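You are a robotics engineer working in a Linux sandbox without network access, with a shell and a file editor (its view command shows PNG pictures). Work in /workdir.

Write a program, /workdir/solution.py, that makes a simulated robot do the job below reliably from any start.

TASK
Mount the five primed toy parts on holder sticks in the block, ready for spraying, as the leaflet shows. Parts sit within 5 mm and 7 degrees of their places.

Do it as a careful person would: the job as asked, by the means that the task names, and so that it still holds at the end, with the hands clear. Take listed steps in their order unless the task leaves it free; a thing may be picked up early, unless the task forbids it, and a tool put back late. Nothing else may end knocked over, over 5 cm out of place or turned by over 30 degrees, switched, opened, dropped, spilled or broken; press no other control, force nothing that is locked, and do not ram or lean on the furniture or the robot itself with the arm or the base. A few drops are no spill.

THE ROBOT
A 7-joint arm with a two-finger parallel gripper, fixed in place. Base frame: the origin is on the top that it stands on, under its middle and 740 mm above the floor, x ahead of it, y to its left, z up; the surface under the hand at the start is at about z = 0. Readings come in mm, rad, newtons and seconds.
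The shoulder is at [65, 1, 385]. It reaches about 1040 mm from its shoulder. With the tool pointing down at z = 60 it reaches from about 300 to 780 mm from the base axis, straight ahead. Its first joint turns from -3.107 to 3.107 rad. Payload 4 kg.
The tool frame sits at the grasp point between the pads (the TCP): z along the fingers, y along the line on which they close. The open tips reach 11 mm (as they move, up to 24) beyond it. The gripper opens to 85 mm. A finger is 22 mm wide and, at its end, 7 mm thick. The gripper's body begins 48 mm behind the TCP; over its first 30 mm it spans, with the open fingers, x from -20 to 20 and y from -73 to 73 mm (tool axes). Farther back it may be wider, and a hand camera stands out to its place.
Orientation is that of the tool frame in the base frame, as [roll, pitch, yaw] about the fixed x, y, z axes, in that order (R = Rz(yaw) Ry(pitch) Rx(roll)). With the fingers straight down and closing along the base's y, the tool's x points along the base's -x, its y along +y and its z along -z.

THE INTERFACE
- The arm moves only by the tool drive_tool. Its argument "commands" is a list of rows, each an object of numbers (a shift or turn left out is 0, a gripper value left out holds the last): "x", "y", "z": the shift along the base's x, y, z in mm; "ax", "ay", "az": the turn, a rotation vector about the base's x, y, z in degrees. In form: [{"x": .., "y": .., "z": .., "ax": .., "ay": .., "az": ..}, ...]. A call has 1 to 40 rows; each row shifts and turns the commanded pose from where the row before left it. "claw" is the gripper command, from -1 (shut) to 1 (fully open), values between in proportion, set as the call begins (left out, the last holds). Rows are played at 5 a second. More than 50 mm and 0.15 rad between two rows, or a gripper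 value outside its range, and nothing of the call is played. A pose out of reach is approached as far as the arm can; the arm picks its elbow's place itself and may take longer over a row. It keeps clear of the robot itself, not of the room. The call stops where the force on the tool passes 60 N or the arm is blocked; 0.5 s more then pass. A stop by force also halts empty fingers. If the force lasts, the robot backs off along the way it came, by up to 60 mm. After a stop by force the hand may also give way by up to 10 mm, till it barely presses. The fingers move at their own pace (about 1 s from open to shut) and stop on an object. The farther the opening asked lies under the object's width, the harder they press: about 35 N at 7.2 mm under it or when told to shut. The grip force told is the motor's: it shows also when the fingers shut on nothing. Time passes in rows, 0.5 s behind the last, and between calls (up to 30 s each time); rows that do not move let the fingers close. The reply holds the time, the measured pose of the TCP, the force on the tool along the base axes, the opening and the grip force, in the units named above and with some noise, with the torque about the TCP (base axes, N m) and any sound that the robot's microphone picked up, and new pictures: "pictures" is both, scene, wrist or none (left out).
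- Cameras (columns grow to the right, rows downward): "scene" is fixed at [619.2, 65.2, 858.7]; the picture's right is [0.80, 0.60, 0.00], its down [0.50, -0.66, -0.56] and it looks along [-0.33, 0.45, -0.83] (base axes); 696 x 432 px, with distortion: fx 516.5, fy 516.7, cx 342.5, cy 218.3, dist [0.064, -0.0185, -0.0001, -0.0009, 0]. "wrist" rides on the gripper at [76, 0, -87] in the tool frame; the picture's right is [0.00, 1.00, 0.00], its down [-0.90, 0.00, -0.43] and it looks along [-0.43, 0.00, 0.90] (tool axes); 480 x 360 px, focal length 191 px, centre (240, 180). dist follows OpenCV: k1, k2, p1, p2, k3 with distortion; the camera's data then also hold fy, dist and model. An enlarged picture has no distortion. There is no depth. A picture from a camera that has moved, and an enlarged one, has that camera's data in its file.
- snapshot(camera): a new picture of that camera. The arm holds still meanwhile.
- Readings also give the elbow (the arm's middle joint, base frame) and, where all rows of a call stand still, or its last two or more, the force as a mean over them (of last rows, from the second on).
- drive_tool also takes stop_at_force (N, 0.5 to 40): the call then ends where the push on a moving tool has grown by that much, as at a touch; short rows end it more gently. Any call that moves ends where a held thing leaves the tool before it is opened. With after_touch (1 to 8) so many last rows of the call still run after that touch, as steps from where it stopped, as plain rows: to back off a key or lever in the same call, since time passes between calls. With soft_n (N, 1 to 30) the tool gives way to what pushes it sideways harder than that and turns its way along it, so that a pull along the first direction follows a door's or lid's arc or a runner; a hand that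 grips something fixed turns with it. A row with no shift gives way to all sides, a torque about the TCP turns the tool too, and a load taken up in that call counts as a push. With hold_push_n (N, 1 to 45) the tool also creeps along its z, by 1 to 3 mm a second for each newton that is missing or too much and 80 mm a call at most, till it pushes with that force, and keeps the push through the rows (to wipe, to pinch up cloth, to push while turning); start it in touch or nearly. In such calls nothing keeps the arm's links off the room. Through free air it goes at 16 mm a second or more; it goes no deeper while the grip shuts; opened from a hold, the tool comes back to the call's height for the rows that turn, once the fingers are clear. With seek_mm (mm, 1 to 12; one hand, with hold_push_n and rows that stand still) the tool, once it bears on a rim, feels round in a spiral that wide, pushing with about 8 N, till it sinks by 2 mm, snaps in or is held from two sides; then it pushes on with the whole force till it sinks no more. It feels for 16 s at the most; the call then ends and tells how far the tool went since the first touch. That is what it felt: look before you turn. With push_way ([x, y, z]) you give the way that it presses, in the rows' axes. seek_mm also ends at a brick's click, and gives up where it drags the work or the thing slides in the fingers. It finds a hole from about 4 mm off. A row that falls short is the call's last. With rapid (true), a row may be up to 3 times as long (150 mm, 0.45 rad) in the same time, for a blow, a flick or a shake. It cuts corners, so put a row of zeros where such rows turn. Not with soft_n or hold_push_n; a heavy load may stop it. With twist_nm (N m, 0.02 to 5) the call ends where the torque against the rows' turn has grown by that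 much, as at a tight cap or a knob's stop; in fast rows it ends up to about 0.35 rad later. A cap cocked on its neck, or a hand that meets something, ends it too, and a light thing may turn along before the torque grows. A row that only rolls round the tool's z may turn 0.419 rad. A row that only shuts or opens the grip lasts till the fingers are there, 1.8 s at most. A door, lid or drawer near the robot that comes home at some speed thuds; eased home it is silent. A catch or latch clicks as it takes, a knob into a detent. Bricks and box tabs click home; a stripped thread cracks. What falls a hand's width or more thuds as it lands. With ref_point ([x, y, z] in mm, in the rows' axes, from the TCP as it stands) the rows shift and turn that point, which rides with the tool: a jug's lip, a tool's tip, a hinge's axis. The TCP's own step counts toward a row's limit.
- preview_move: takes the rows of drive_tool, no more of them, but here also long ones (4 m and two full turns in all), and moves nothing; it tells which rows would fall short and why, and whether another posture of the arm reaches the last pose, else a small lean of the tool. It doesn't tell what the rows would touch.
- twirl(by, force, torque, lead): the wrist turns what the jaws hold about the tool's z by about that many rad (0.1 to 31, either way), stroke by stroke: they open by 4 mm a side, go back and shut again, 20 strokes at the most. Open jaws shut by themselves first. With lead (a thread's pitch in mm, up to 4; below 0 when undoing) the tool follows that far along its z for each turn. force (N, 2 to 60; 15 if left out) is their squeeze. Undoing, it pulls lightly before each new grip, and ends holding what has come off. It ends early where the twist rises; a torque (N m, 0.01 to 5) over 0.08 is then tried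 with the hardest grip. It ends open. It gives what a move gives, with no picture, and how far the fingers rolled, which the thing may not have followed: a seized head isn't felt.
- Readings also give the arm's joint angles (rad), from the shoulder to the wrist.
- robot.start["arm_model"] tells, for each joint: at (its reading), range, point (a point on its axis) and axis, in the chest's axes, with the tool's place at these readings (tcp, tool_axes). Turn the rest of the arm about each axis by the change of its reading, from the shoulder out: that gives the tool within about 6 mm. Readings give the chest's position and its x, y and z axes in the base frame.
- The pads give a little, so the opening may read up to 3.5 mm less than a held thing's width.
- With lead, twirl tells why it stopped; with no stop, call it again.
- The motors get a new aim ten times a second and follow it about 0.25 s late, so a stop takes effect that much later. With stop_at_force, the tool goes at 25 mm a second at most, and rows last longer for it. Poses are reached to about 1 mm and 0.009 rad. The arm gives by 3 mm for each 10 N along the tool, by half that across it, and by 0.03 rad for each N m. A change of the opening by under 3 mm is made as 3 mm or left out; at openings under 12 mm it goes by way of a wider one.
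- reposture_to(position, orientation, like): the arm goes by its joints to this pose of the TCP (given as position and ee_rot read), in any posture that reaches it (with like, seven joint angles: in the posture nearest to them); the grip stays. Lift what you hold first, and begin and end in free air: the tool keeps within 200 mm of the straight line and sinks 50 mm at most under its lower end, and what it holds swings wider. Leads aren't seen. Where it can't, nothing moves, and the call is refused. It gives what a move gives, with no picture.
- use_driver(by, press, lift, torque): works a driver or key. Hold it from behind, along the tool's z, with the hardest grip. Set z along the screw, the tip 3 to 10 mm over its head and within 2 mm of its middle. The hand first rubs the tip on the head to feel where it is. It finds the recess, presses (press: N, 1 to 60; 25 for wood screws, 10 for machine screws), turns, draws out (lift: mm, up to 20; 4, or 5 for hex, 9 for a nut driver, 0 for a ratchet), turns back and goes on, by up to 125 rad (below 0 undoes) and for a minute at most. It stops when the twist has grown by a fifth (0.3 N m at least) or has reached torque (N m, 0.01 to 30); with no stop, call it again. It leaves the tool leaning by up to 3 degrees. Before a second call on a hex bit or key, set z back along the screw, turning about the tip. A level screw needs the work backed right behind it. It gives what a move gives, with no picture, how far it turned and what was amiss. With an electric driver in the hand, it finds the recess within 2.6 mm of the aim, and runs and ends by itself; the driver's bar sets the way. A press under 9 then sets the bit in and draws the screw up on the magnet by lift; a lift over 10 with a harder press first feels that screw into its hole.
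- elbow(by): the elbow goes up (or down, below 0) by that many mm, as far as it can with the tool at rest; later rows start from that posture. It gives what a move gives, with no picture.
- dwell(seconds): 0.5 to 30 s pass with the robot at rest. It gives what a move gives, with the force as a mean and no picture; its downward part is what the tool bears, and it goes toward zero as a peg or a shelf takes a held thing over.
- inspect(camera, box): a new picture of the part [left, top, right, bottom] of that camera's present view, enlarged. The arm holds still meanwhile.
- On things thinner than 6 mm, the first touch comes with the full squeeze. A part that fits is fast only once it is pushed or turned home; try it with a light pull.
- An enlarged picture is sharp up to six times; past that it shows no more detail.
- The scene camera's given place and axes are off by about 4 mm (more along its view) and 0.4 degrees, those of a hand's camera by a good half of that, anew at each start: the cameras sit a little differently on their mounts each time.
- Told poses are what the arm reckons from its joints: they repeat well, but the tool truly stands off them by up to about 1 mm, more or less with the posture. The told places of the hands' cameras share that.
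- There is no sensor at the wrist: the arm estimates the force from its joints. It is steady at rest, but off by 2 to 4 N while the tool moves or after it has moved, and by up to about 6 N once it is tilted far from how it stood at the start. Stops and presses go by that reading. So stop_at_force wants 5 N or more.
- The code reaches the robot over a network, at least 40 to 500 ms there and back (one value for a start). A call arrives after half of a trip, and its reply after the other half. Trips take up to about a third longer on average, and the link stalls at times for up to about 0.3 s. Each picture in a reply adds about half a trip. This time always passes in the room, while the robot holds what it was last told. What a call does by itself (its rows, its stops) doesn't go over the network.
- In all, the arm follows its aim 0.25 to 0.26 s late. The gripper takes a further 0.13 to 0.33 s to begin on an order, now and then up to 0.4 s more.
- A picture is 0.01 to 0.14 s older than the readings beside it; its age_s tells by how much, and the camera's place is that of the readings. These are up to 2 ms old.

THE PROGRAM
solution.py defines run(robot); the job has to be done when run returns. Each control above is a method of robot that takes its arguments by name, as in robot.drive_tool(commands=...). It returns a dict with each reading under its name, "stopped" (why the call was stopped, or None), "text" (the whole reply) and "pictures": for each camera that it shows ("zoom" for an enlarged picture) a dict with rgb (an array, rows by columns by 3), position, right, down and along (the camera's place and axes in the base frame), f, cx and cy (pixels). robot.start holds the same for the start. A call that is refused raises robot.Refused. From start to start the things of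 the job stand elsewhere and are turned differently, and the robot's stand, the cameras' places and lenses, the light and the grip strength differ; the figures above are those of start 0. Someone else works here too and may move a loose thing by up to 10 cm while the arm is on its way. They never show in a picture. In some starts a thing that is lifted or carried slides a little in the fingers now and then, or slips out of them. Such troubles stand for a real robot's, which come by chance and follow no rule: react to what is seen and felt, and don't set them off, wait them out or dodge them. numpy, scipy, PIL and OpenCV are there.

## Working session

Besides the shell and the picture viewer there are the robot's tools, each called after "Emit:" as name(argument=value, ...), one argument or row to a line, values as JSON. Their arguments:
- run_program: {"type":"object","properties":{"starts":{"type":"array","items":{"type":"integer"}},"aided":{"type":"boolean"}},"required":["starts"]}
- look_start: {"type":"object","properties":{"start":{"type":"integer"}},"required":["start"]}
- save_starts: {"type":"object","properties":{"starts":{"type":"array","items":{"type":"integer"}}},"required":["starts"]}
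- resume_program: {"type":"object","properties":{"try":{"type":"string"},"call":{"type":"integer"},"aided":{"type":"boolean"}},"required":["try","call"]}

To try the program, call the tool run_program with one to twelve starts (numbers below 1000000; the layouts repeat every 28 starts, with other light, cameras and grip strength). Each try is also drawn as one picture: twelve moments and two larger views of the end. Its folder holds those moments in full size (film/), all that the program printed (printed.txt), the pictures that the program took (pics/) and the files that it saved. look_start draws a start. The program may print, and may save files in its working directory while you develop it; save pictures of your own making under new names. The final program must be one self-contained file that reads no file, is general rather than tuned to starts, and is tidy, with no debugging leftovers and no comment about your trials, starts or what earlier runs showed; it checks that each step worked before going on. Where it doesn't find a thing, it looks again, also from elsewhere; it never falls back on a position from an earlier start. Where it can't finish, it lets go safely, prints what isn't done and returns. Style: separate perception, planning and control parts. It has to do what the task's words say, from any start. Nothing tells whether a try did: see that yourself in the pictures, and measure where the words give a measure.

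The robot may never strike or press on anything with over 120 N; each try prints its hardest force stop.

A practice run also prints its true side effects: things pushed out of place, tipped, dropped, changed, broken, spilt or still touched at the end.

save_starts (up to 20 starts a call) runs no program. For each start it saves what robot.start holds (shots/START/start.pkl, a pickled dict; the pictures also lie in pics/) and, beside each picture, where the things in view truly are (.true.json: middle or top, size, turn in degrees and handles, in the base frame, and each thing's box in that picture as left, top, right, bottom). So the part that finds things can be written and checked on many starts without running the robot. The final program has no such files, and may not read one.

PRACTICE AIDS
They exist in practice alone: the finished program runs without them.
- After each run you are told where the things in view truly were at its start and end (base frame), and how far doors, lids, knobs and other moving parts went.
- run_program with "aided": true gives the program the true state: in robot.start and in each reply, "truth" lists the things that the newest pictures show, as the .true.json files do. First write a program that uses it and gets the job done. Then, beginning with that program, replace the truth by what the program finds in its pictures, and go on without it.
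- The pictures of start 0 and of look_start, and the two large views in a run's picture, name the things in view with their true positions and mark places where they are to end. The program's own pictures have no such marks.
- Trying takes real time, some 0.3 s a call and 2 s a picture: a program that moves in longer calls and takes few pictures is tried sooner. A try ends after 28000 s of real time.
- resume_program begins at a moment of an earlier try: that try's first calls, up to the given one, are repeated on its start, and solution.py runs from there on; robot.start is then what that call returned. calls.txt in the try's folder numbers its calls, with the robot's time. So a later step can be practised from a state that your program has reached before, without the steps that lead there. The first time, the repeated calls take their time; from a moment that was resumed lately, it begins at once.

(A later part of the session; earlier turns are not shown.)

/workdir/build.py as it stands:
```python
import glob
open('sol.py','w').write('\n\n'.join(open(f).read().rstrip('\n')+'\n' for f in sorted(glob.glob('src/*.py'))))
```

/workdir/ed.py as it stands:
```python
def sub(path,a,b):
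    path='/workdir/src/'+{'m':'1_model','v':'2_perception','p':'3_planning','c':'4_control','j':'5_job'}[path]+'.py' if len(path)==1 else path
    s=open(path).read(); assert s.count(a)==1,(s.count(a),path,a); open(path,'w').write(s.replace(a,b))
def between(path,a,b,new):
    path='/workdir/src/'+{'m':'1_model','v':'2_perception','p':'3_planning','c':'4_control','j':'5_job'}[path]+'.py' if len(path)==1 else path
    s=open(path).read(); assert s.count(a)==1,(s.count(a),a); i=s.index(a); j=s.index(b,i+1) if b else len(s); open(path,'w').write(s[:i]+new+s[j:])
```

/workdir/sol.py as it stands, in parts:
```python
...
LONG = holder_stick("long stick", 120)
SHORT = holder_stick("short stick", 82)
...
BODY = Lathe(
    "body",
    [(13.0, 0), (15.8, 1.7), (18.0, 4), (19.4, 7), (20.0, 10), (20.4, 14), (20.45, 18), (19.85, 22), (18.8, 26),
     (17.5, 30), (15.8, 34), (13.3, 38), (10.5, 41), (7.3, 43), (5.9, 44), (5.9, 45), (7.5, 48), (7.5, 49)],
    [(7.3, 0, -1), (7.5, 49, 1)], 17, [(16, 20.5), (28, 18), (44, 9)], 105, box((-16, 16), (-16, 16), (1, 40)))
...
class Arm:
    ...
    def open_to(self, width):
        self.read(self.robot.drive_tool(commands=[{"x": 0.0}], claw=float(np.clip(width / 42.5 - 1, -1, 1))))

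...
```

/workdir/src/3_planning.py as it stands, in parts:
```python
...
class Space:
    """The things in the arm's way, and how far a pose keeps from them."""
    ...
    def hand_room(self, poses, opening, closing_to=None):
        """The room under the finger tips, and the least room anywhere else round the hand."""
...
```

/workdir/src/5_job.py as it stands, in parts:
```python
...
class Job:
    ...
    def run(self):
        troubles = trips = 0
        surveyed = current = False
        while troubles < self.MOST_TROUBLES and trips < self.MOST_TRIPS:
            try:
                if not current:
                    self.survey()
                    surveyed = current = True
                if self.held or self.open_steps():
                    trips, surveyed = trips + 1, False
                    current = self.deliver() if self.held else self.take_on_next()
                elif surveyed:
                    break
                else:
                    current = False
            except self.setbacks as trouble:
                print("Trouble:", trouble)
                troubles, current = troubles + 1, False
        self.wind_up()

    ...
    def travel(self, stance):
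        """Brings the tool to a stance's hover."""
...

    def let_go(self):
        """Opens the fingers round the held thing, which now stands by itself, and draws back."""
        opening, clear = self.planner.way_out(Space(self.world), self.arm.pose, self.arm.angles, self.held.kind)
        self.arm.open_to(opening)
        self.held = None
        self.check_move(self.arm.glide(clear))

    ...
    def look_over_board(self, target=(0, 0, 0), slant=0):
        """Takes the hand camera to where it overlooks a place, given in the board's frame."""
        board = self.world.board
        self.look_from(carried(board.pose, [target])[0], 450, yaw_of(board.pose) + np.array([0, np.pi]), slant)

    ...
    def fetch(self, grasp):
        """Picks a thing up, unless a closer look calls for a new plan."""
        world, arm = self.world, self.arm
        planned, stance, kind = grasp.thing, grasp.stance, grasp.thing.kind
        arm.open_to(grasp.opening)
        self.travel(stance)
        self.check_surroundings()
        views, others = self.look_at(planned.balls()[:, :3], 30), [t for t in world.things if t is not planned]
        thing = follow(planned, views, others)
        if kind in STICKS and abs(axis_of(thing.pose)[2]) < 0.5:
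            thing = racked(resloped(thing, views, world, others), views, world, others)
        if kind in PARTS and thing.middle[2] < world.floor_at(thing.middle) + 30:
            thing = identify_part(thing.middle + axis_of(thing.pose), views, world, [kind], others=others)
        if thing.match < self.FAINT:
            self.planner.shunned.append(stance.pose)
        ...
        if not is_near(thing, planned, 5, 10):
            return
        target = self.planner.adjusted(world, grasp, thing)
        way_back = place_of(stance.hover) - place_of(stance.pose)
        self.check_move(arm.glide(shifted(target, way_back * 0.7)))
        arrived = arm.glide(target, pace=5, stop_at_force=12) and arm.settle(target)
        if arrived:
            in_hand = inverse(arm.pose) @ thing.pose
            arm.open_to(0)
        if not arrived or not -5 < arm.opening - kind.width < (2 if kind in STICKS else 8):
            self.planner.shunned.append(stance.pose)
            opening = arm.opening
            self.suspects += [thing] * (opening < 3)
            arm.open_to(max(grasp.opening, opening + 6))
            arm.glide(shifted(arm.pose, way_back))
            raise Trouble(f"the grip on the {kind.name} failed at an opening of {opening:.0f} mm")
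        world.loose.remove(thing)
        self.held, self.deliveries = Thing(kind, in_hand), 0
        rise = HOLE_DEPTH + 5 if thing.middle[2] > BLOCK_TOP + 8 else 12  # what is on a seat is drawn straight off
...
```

View /workdir/my/f064.png

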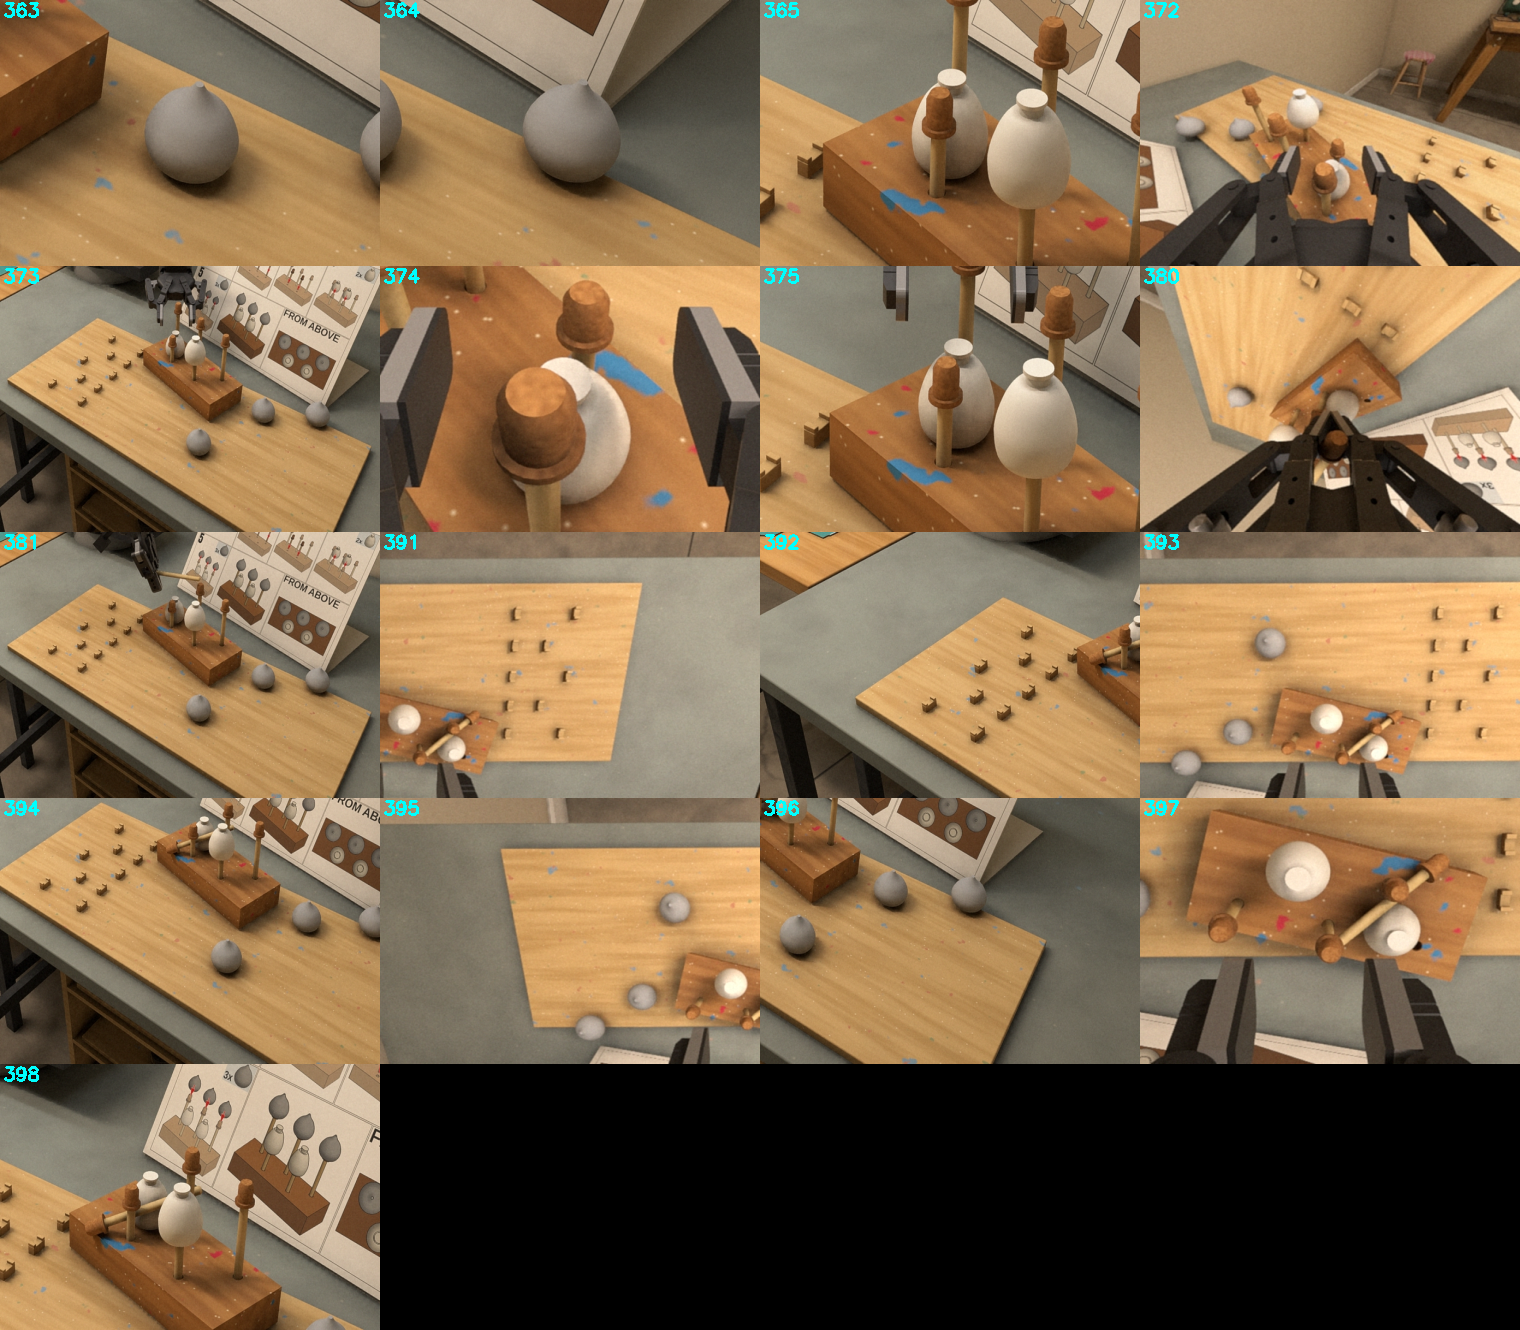

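```bash
cd /workdir && python3 - <<'E'
from ed import *
sub('j','''    def let_go(self):
''','''    def set_opening(self, width):
        """Opens or shuts the empty hand. If anything stands in the fingers' way, the hand first goes elsewhere."""
        space, arm = Space(self.world), self.arm
        if min(space.hand_room(arm.pose, opening)[1] for opening in np.linspace(arm.opening, width, 6)) < 3:
            self.look_over_board()
        arm.open_to(width)

    def let_go(self):
''')
sub('j','''        arm.open_to(grasp.opening)
        self.travel(stance)
''','''        self.set_opening(grasp.opening)
        self.travel(stance)
''')
sub('j','''        arm.open_to(0)
        self.travel(push.stance)
''','''        self.set_opening(0)
        self.travel(push.stance)
''')
sub('j','''                else:
                    current = False
            except''','''                else:
                    current, self.lost = False, 0
            except''')
E
python3 build.py; grep -n "open_to" src/5_job.py; sed -n 308,316p runs/064_start248/calls.txt | tr '\n' ';'
cat > solution.py <<'E'
import sys; sys.path.insert(0,'/workdir')
import dev
from dev import *
def run(robot):
    dev.RESUME=(248,'064_start248/o009_stock.pkl'); dev.TROUBLES=8
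    _init=Job.run
    def run_(j):
        j.tried_seats={(LONG,0),(LONG,1),(LONG,2),(SHORT,0),(SHORT,1),(BODY,0),(BODY,1)}; _init(j)
    Job.run=run_
    dev.run(robot)
E
```

```text
128:        arm.open_to(width)
133:        self.arm.open_to(opening)
216:            self.arm.open_to(max(self.arm.opening, 26))
373:            arm.open_to(0)
378:            arm.open_to(max(grasp.opening, opening + 6))
308 494.9 s drive_tool;309 500.1 s reposture_to;310 505.0 s reposture_to;311 508.6 s reposture_to;312 508.7 s inspect;313 508.8 s inspect;314 509.0 s inspect;315 509.1 s inspect;316 509.3 s inspect;
```

Emit:
resume_program(
  try="064_start248",
  call=314,
)

```text
start 248: the program ran to its end; ended at 928 s after 225 calls; force stops 0; side effects: none; picture: runs/065_start248/film.png
truly, at the start (base frame, mm): stick block middle [304.0, 493.0, 32.0], turned 74.0 degrees; long holder stick middle [487.0, 302.0, 25.0], turned 180.0 degrees; long holder stick middle [391.0, 302.0, 25.0], turned 180.0 degrees; long holder stick middle [295.0, 302.0, 25.0], turned 180.0 degrees; short holder stick middle [439.0, 321.0, 25.0], turned 180.0 degrees; short holder stick middle [343.0, 321.0, 25.0], turned 180.0 degrees; primed toy head middle [442.0, 601.0, 34.0], turned 130.0 degrees; primed toy head middle [300.0, 660.0, 34.0], turned -11.0 degrees; primed toy head middle [246.0, 748.0, 34.0], turned -3.0 degrees; primed toy body middle [525.0, 620.0, 37.0], turned -180.0 degrees; primed toy body middle [479.0, 496.0, 37.0], turned 17.0 degrees
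truly, at the end (base frame, mm): stick block middle [304.0, 493.0, 32.0], turned 75.0 degrees; long holder stick middle [283.0, 499.0, 87.0], turned -115.0 degrees; long holder stick middle [302.0, 567.0, 87.0], turned -114.0 degrees; long holder stick middle [264.0, 431.0, 87.0], turned -55.0 degrees; short holder stick middle [316.0, 454.0, 68.0], turned -33.0 degrees; short holder stick middle [335.0, 521.0, 68.0], turned -46.0 degrees; primed toy head middle [442.0, 601.0, 34.0], turned 130.0 degrees; primed toy head middle [300.0, 660.0, 34.0], turned -11.0 degrees; primed toy head middle [246.0, 748.0, 34.0], turned -3.0 degrees; primed toy body middle [184.0, 500.0, 18.0], turned 59.0 degrees; primed toy body middle [335.0, 520.0, 116.0], turned 67.0 degrees; spraying stand leaflet middle [67.0, 560.0, 133.0], turned 78.0 degrees; work board middle [387.0, 512.0, 12.0], turned 90.0 degrees
Trouble: a body isn't where it was; Trouble: a body isn't where it was; Trouble: the body isn't where it was; Trouble: the body isn't where it was; Trouble: the body isn't where it was; Trouble: the body isn't where it was; Trouble: the body isn't where it was; Trouble: the body isn't where it was; Not mounted: 1 x body, 3 x head [514s]
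```

```bash
cd /workdir; grep -E "stock \[|fetch|PRINT|gone|identify_part|follow" runs/065_start248/log.txt | cut -c1-260 | head -80; cat runs/065_start248/printed.txt | head -30
```

```text
    4     follow body@[320.4 446.7 109. ]t0.4m0.03s2.0 moved [ 5.1 -6.3  0. ] 0.4deg per view [[0.05, 1.0], [0.01, 1.0]] o002_follow
    6     follow body@[334.3 519.3 109.1]t0.4m0.69s2.0 moved [ 0.3 -1.2  0.1] 0.4deg per view [[0.7, 1.0], [0.68, 1.0]] o004_follow
    6     follow long @[282.2 498.5 102.3]t0.2m0.55s1.3 moved [-0.  -0.   0.3] 0.2deg per view [[0.44, 0.83], [0.42, 0.81]] o005_follow
    6     follow long @[263.4 430.7 102.6]t0.1m0.69s0.8 moved [-0.2 -0.4  0.6] 0.1deg per view [[0.0, 0.0], [0.69, 0.81]] o006_follow
    6     follow short@[315.3 452.8  64.3]t0.4m0.48s1.5 moved [-0.  -0.3  0.3] 0.4deg per view [[0.39, 0.76], [0.57, 0.75]] o007_follow
    6     follow long @[301.  566.1 102.4]t0.2m0.58s1.6 moved [0.1 0.2 0.4] 0.2deg per view [[0.46, 0.8], [0.7, 0.82]] o008_follow
   11     identify_part head@[441.6 600.4  27.7]t0.0m0.71s5.0  o009_identify_part
   16     identify_part head@[299.2 659.6  27.8]t0.0m0.67s5.0  o010_identify_part
   21     identify_part head@[245.  747.9  27.8]t0.0m0.54s4.6  o011_identify_part
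   29     identify_part body@[179.8 472.3  29.6]t37.2m0.35s2.3  o012_identify_part
   37     identify_part body@[150.2 452.5  17.2]t28.0m0.22s1.8  o013_identify_part
   41     identify_part body@[157.  387.5  17.1]t0.0m0.12s1.4  o014_identify_part
   47     identify_part body@[588.2 720.7  14.9]t120.5m0.25s1.2  o015_identify_part
   53     identify_part body@[584.5 790.5  21. ]t72.7m0.34s0.7  o016_identify_part
   53   stock ['head@[441.6 600.4  27.7]t0.0m0.71s5.0', 'head@[299.2 659.6  27.8]t0.0m0.67s5.0', 'head@[245.  747.9  27.8]t0.0m0.54s4.6', 'body@[179.8 472.3  29.6]t37.2m0.35s2.3'] [('body', 1), ('long ', 1), ('long ', 0), ('short', 0), ('long ', 2), ('short', 
   53 fetch body@[179.8 472.3  29.6]t37.2m0.35s2.3 open 53.875 due True held [ 3.  9. 22.] [-0.16 -0.52 -0.84]
   58     gone? True body@[179.8 472.3  29.6]t37.2m0.35s2.3 [[0.07, 1.0], [0.24, 0.67]] o018_gone
   58 PRINT Trouble: a body isn't where it was
   64     follow body@[321.1 447.6 109.8]t0.2m0.05s2.0 moved [ 5.6 -5.5  0.8] 0.2deg per view [[0.06, 1.0], [0.03, 1.0]] o020_follow
   65     follow body@[334.5 519.4 109.3]t0.5m0.72s2.0 moved [ 0.3 -1.2  0.3] 0.5deg per view [[0.76, 1.0], [0.69, 1.0]] o022_follow
   65     follow long @[282.4 498.5 102.4]t0.2m0.54s1.3 moved [ 0.  -0.1  0.4] 0.2deg per view [[0.44, 0.82], [0.42, 0.82]] o023_follow
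   65     follow long @[260.8 428.9 101. ]t0.2m0.75s0.9 moved [-2.9 -2.3 -1. ] 0.2deg per view [[0.46, 0.13], [0.71, 0.8]] o024_follow
   65     follow short@[315.5 452.9  64.5]t0.3m0.49s1.5 moved [ 0.  -0.2  0.5] 0.3deg per view [[0.38, 0.78], [0.59, 0.76]] o025_follow
   65     follow long @[301.2 566.3 102.5]t0.1m0.58s1.6 moved [0.1 0.2 0.5] 0.1deg per view [[0.47, 0.83], [0.69, 0.8]] o026_follow
   66     follow head@[441.6 600.4  27.8]t0.0m0.68s4.0 moved [0.  0.  0.1] 0.0deg per view [[0.0, 0.0], [0.0, 0.0], [0.61, 1.0], [0.74, 1.0], [0.62, 1.0], [0.76, 1.0]] o027_follow
   66     follow head@[299.4 659.6  27.9]t0.5m0.64s4.0 moved [ 0.2 -0.   0.1] 0.5deg per view [[0.0, 0.0], [0.0, 0.0], [0.61, 1.0], [0.68, 1.0], [0.58, 1.0], [0.7, 1.0]] o028_follow
   66     follow head@[245.  747.9  27.8]t0.4m0.48s3.6 moved [0.  0.  0.1] 0.4deg per view [[0.0, 0.0], [0.0, 0.0], [0.44, 1.0], [0.46, 0.6], [0.47, 1.0], [0.53, 1.0]] o029_follow
   66     follow body@[180.1 472.1  29.3]t37.6m0.39s1.6 moved [ 0.4 -0.2 -0.2] 0.4deg per view [[0.38, 0.29], [0.0, 0.0], [0.38, 0.29], [0.31, 0.68], [0.38, 0.14], [0.52, 0.2]] o030_follow
   67   stock ['head@[441.6 600.4  27.8]t0.0m0.68s4.0', 'head@[299.4 659.6  27.9]t0.5m0.64s4.0', 'head@[245.  747.9  27.8]t0.4m0.48s3.6', 'body@[180.1 472.1  29.3]t37.6m0.39s1.6'] [('short', 1), ('body', 1), ('long ', 1), ('long ', 0), ('short', 0), ('long ', 
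   67 fetch body@[180.1 472.1  29.3]t37.6m0.39s1.6 open 53.875 due True held [ 3.  9. 22.] [-0.16 -0.53 -0.83]
   71     gone? True body@[180.1 472.1  29.3]t37.6m0.39s1.6 [[0.08, 1.0], [0.22, 0.63]] o032_gone
   71 PRINT Trouble: a body isn't where it was
   77     follow body@[320.9 448.  109.5]t0.5m0.04s2.0 moved [ 5.6 -5.1  0.5] 0.5deg per view [[0.03, 1.0], [0.06, 1.0]] o034_follow
   78     follow body@[334.4 519.4 109.2]t0.5m0.72s2.0 moved [ 0.3 -1.1  0.2] 0.5deg per view [[0.74, 1.0], [0.69, 1.0]] o036_follow
   78     follow long @[282.3 498.5 102.4]t0.1m0.54s1.3 moved [-0.  -0.   0.4] 0.1deg per view [[0.44, 0.8], [0.41, 0.8]] o037_follow
   78     follow long @[260.6 428.8 100.9]t0.3m0.75s0.8 moved [-3.  -2.3 -1.1] 0.3deg per view [[0.31, 0.09], [0.7, 0.81]] o038_follow
   78     follow short@[315.5 453.   64.6]t0.4m0.48s1.5 moved [ 0.1 -0.1  0.6] 0.4deg per view [[0.39, 0.77], [0.58, 0.73]] o039_follow
   79     follow long @[300.9 566.1 102.4]t0.4m0.58s1.6 moved [-0.1  0.1  0.4] 0.4deg per view [[0.46, 0.82], [0.71, 0.81]] o040_follow
   79     follow head@[441.5 600.3  27.6]t0.1m0.70s4.0 moved [-0.1 -0.1 -0.2] 0.1deg per view [[0.0, 0.0], [0.0, 0.0], [0.64, 1.0], [0.74, 1.0], [0.65, 1.0], [0.76, 1.0]] o041_follow
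   79     follow head@[299.2 659.5  27.7]t0.4m0.62s4.0 moved [-0.2 -0.  -0.2] 0.2deg per view [[0.0, 0.0], [0.0, 0.0], [0.53, 1.0], [0.68, 1.0], [0.58, 1.0], [0.69, 1.0]] o042_follow
   79     follow head@[245.  747.9  27.8]t0.8m0.50s3.6 moved [-0.1 -0.  -0.1] 0.4deg per view [[0.0, 0.0], [0.0, 0.0], [0.49, 1.0], [0.47, 0.61], [0.49, 1.0], [0.53, 1.0]] o043_follow
   79     follow body@[179.7 472.   29.1]t38.0m0.37s1.7 moved [-0.4 -0.1 -0.3] 0.4deg per view [[0.35, 0.31], [0.0, 0.0], [0.25, 0.32], [0.34, 0.65], [0.47, 0.17], [0.49, 0.22]] o044_follow
   80   stock ['head@[441.5 600.3  27.6]t0.1m0.70s4.0', 'head@[299.2 659.5  27.7]t0.4m0.62s4.0', 'head@[245.  747.9  27.8]t0.8m0.50s3.6', 'body@[179.7 472.   29.1]t38.0m0.37s1.7'] [('short', 1), ('body', 1), ('long ', 1), ('long ', 0), ('short', 0), ('long ', 
   80 fetch body@[179.7 472.   29.1]t38.0m0.37s1.7 open 53.875 due True held [ 3.  9. 22.] [-0.17 -0.53 -0.83]
   84     gone? True body@[179.7 472.   29.1]t38.0m0.37s1.7 [[0.08, 1.0], [0.22, 0.62]] o046_gone
   85     follow body@[172.3 470.7  27.2]t37.3m0.17s1.6 moved [-7.4 -1.3 -1.8] 0.8deg per view [[0.1, 1.0], [0.23, 0.83]] o047_follow
   87     identify_part body@[166.9 466.4  21.1]t106.8m0.64s1.7  o048_identify_part
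  109     follow body@[320.3 446.3 108.4]t0.4m0.05s2.0 moved [ 4.9 -6.8 -0.6] 0.4deg per view [[0.06, 1.0], [0.03, 1.0]] o050_follow
  111     follow body@[334.4 519.4 109.2]t0.4m0.72s2.0 moved [ 0.3 -1.2  0.2] 0.4deg per view [[0.69, 1.0], [0.76, 1.0]] o052_follow
  111     follow long @[282.3 498.5 102.3]t0.3m0.53s1.3 moved [-0.  -0.1  0.3] 0.3deg per view [[0.41, 0.82], [0.44, 0.83]] o053_follow
  111     follow long @[262.6 430.1 102.3]t0.8m0.66s1.0 moved [-1.  -1.   0.3] 0.8deg per view [[0.42, 0.26], [0.69, 0.8]] o054_follow
  111     follow short@[315.4 453.   64.4]t0.2m0.48s1.5 moved [ 0.1 -0.2  0.4] 0.2deg per view [[0.37, 0.76], [0.58, 0.77]] o055_follow
  111     follow long @[300.9 566.1 102.5]t0.4m0.56s1.6 moved [-0.2  0.1  0.5] 0.4deg per view [[0.43, 0.81], [0.69, 0.81]] o056_follow
  111     follow head@[441.5 600.3  27.6]t0.3m0.67s4.0 moved [0.  0.  0.1] 0.2deg per view [[0.0, 0.0], [0.0, 0.0], [0.62, 1.0], [0.71, 1.0], [0.61, 1.0], [0.72, 1.0]] o057_follow
  112     follow head@[299.4 659.5  27.8]t0.5m0.65s4.0 moved [0.1 0.  0.1] 0.2deg per view [[0.0, 0.0], [0.0, 0.0], [0.56, 1.0], [0.73, 1.0], [0.57, 1.0], [0.73, 1.0]] o058_follow
  112     follow head@[245.  747.9  27.9]t0.9m0.51s3.6 moved [0.  0.  0.1] 0.2deg per view [[0.0, 0.0], [0.0, 0.0], [0.5, 1.0], [0.51, 0.58], [0.49, 1.0], [0.54, 1.0]] o059_follow
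  112     follow body@[174.6 461.6  19.2]t106.8m0.09s1.0 moved [ 7.7 -4.7 -1.9] 0.2deg per view [[0.23, 0.13], [0.0, 0.0], [0.23, 0.13], [0.0, 0.53], [0.0, 0.0], [-0.01, 0.2]] o060_follow
  121     identify_part body@[186.  492.9  14.6]t83.3m0.27s2.3  o061_identify_part
  130     identify_part body@[150.7 385.6  22.3]t47.3m0.17s1.2  o062_identify_part
  137     identify_part body@[580.9 790.5  19.6]t68.6m0.36s0.8  o063_identify_part
  137   stock ['head@[441.5 600.3  27.6]t0.3m0.67s4.0', 'head@[299.4 659.5  27.8]t0.5m0.65s4.0', 'head@[245.  747.9  27.9]t0.9m0.51s3.6', 'body@[580.9 790.5  19.6]t68.6m0.36s0.8'] [('short', 1), ('body', 1), ('long ', 1), ('long ', 0), ('short', 0), ('long ', 
  139 fetch body@[580.9 790.5  19.6]t68.6m0.36s0.8 open 53.875 due True held [-10. -14.   9.] [0.58 0.81 0.12]
  145     gone? True body@[580.9 790.5  19.6]t68.6m0.36s0.8 [[-0.05, 0.95], [0.0, 0.0]] o065_gone
  146     follow body@[587.7 790.8  19.6]t68.6m0.01s0.8 moved [ 6.8  0.4 -0.1] 0.1deg per view [[0.01, 0.8], [0.0, 0.0]] o066_follow
  147     identify_part body@[591.6 788.7  19.6]t94.3m0.11s0.7  o067_identify_part
  147 PRINT Trouble: the body isn't where it was
  153     follow body@[319.4 446.9 109.6]t0.5m0.04s2.0 moved [ 4.1 -6.1  0.6] 0.5deg per view [[0.02, 1.0], [0.06, 1.0]] o069_follow
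  155     follow body@[334.3 519.3 109.1]t0.4m0.73s2.0 moved [ 0.3 -1.1  0.1] 0.4deg per view [[0.72, 1.0], [0.74, 1.0]] o071_follow
  155     follow long @[282.2 498.5 102.2]t0.3m0.55s1.3 moved [-0.1 -0.   0.2] 0.3deg per view [[0.46, 0.81], [0.41, 0.8]] o072_follow
  155     follow long @[261.6 429.5 101.5]t0.2m0.72s0.9 moved [-1.9 -1.6 -0.5] 0.2deg per view [[0.32, 0.12], [0.7, 0.82]] o073_follow
  155     follow short@[315.3 452.8  64.4]t0.3m0.48s1.5 moved [-0.  -0.2  0.4] 0.3deg per view [[0.39, 0.78], [0.59, 0.74]] o074_follow
  155     follow long @[300.9 566.2 102.4]t0.2m0.56s1.6 moved [-0.1  0.2  0.4] 0.2deg per view [[0.46, 0.8], [0.67, 0.8]] o075_follow
  156     follow head@[441.5 600.3  27.6]t0.0m0.70s4.0 moved [-0. -0. -0.] 0.3deg per view [[0.0, 0.0], [0.0, 0.0], [0.7, 1.0], [0.73, 1.0], [0.62, 1.0], [0.75, 1.0]] o076_follow
  156     follow head@[299.1 659.5  27.6]t0.5m0.62s4.0 moved [-0.3 -0.1 -0.2] 0.1deg per view [[0.0, 0.0], [0.0, 0.0], [0.6, 1.0], [0.65, 1.0], [0.55, 1.0], [0.68, 1.0]] o077_follow
  156     follow head@[244.9 747.8  27.7]t0.8m0.50s3.6 moved [-0.2 -0.1 -0.1] 0.2deg per view [[0.0, 0.0], [0.0, 0.0], [0.49, 1.0], [0.5, 0.61], [0.47, 1.0], [0.52, 1.0]] o078_follow
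  166     identify_part body@[182.5 492.8  13.4]t74.8m0.21s3.2  o079_identify_part
  174     identify_part body@[160.4 393.3  15.8]t80.8m0.19s1.2  o080_identify_part
  181     identify_part body@[580.9 791.9  18.8]t66.7m0.35s0.7  o081_identify_part
  181   stock ['head@[441.5 600.3  27.6]t0.0m0.70s4.0', 'head@[299.1 659.5  27.6]t0.5m0.62s4.0', 'head@[244.9 747.8  27.7]t0.8m0.50s3.6', 'body@[580.9 791.9  18.8]t66.7m0.35s0.7'] [('short', 1), ('body', 1), ('long ', 1), ('long ', 0), ('short', 0), ('long ', 
  187     follow body@[319.3 447.4 110. ]t0.2m0.08s2.0 moved [ 3.9 -5.5  1. ] 0.2deg per view [[0.07, 1.0], [0.09, 1.0]] o084_follow
Trouble: a body isn't where it was; Trouble: a body isn't where it was; Trouble: the body isn't where it was; Trouble: the body isn't where it was; Trouble: the body isn't where it was; Trouble: the body isn't where it was; Trouble: the body isn't where it was; Trouble: the body isn't where it was; Not mounted: 1 x body, 3 x head [514s]
```

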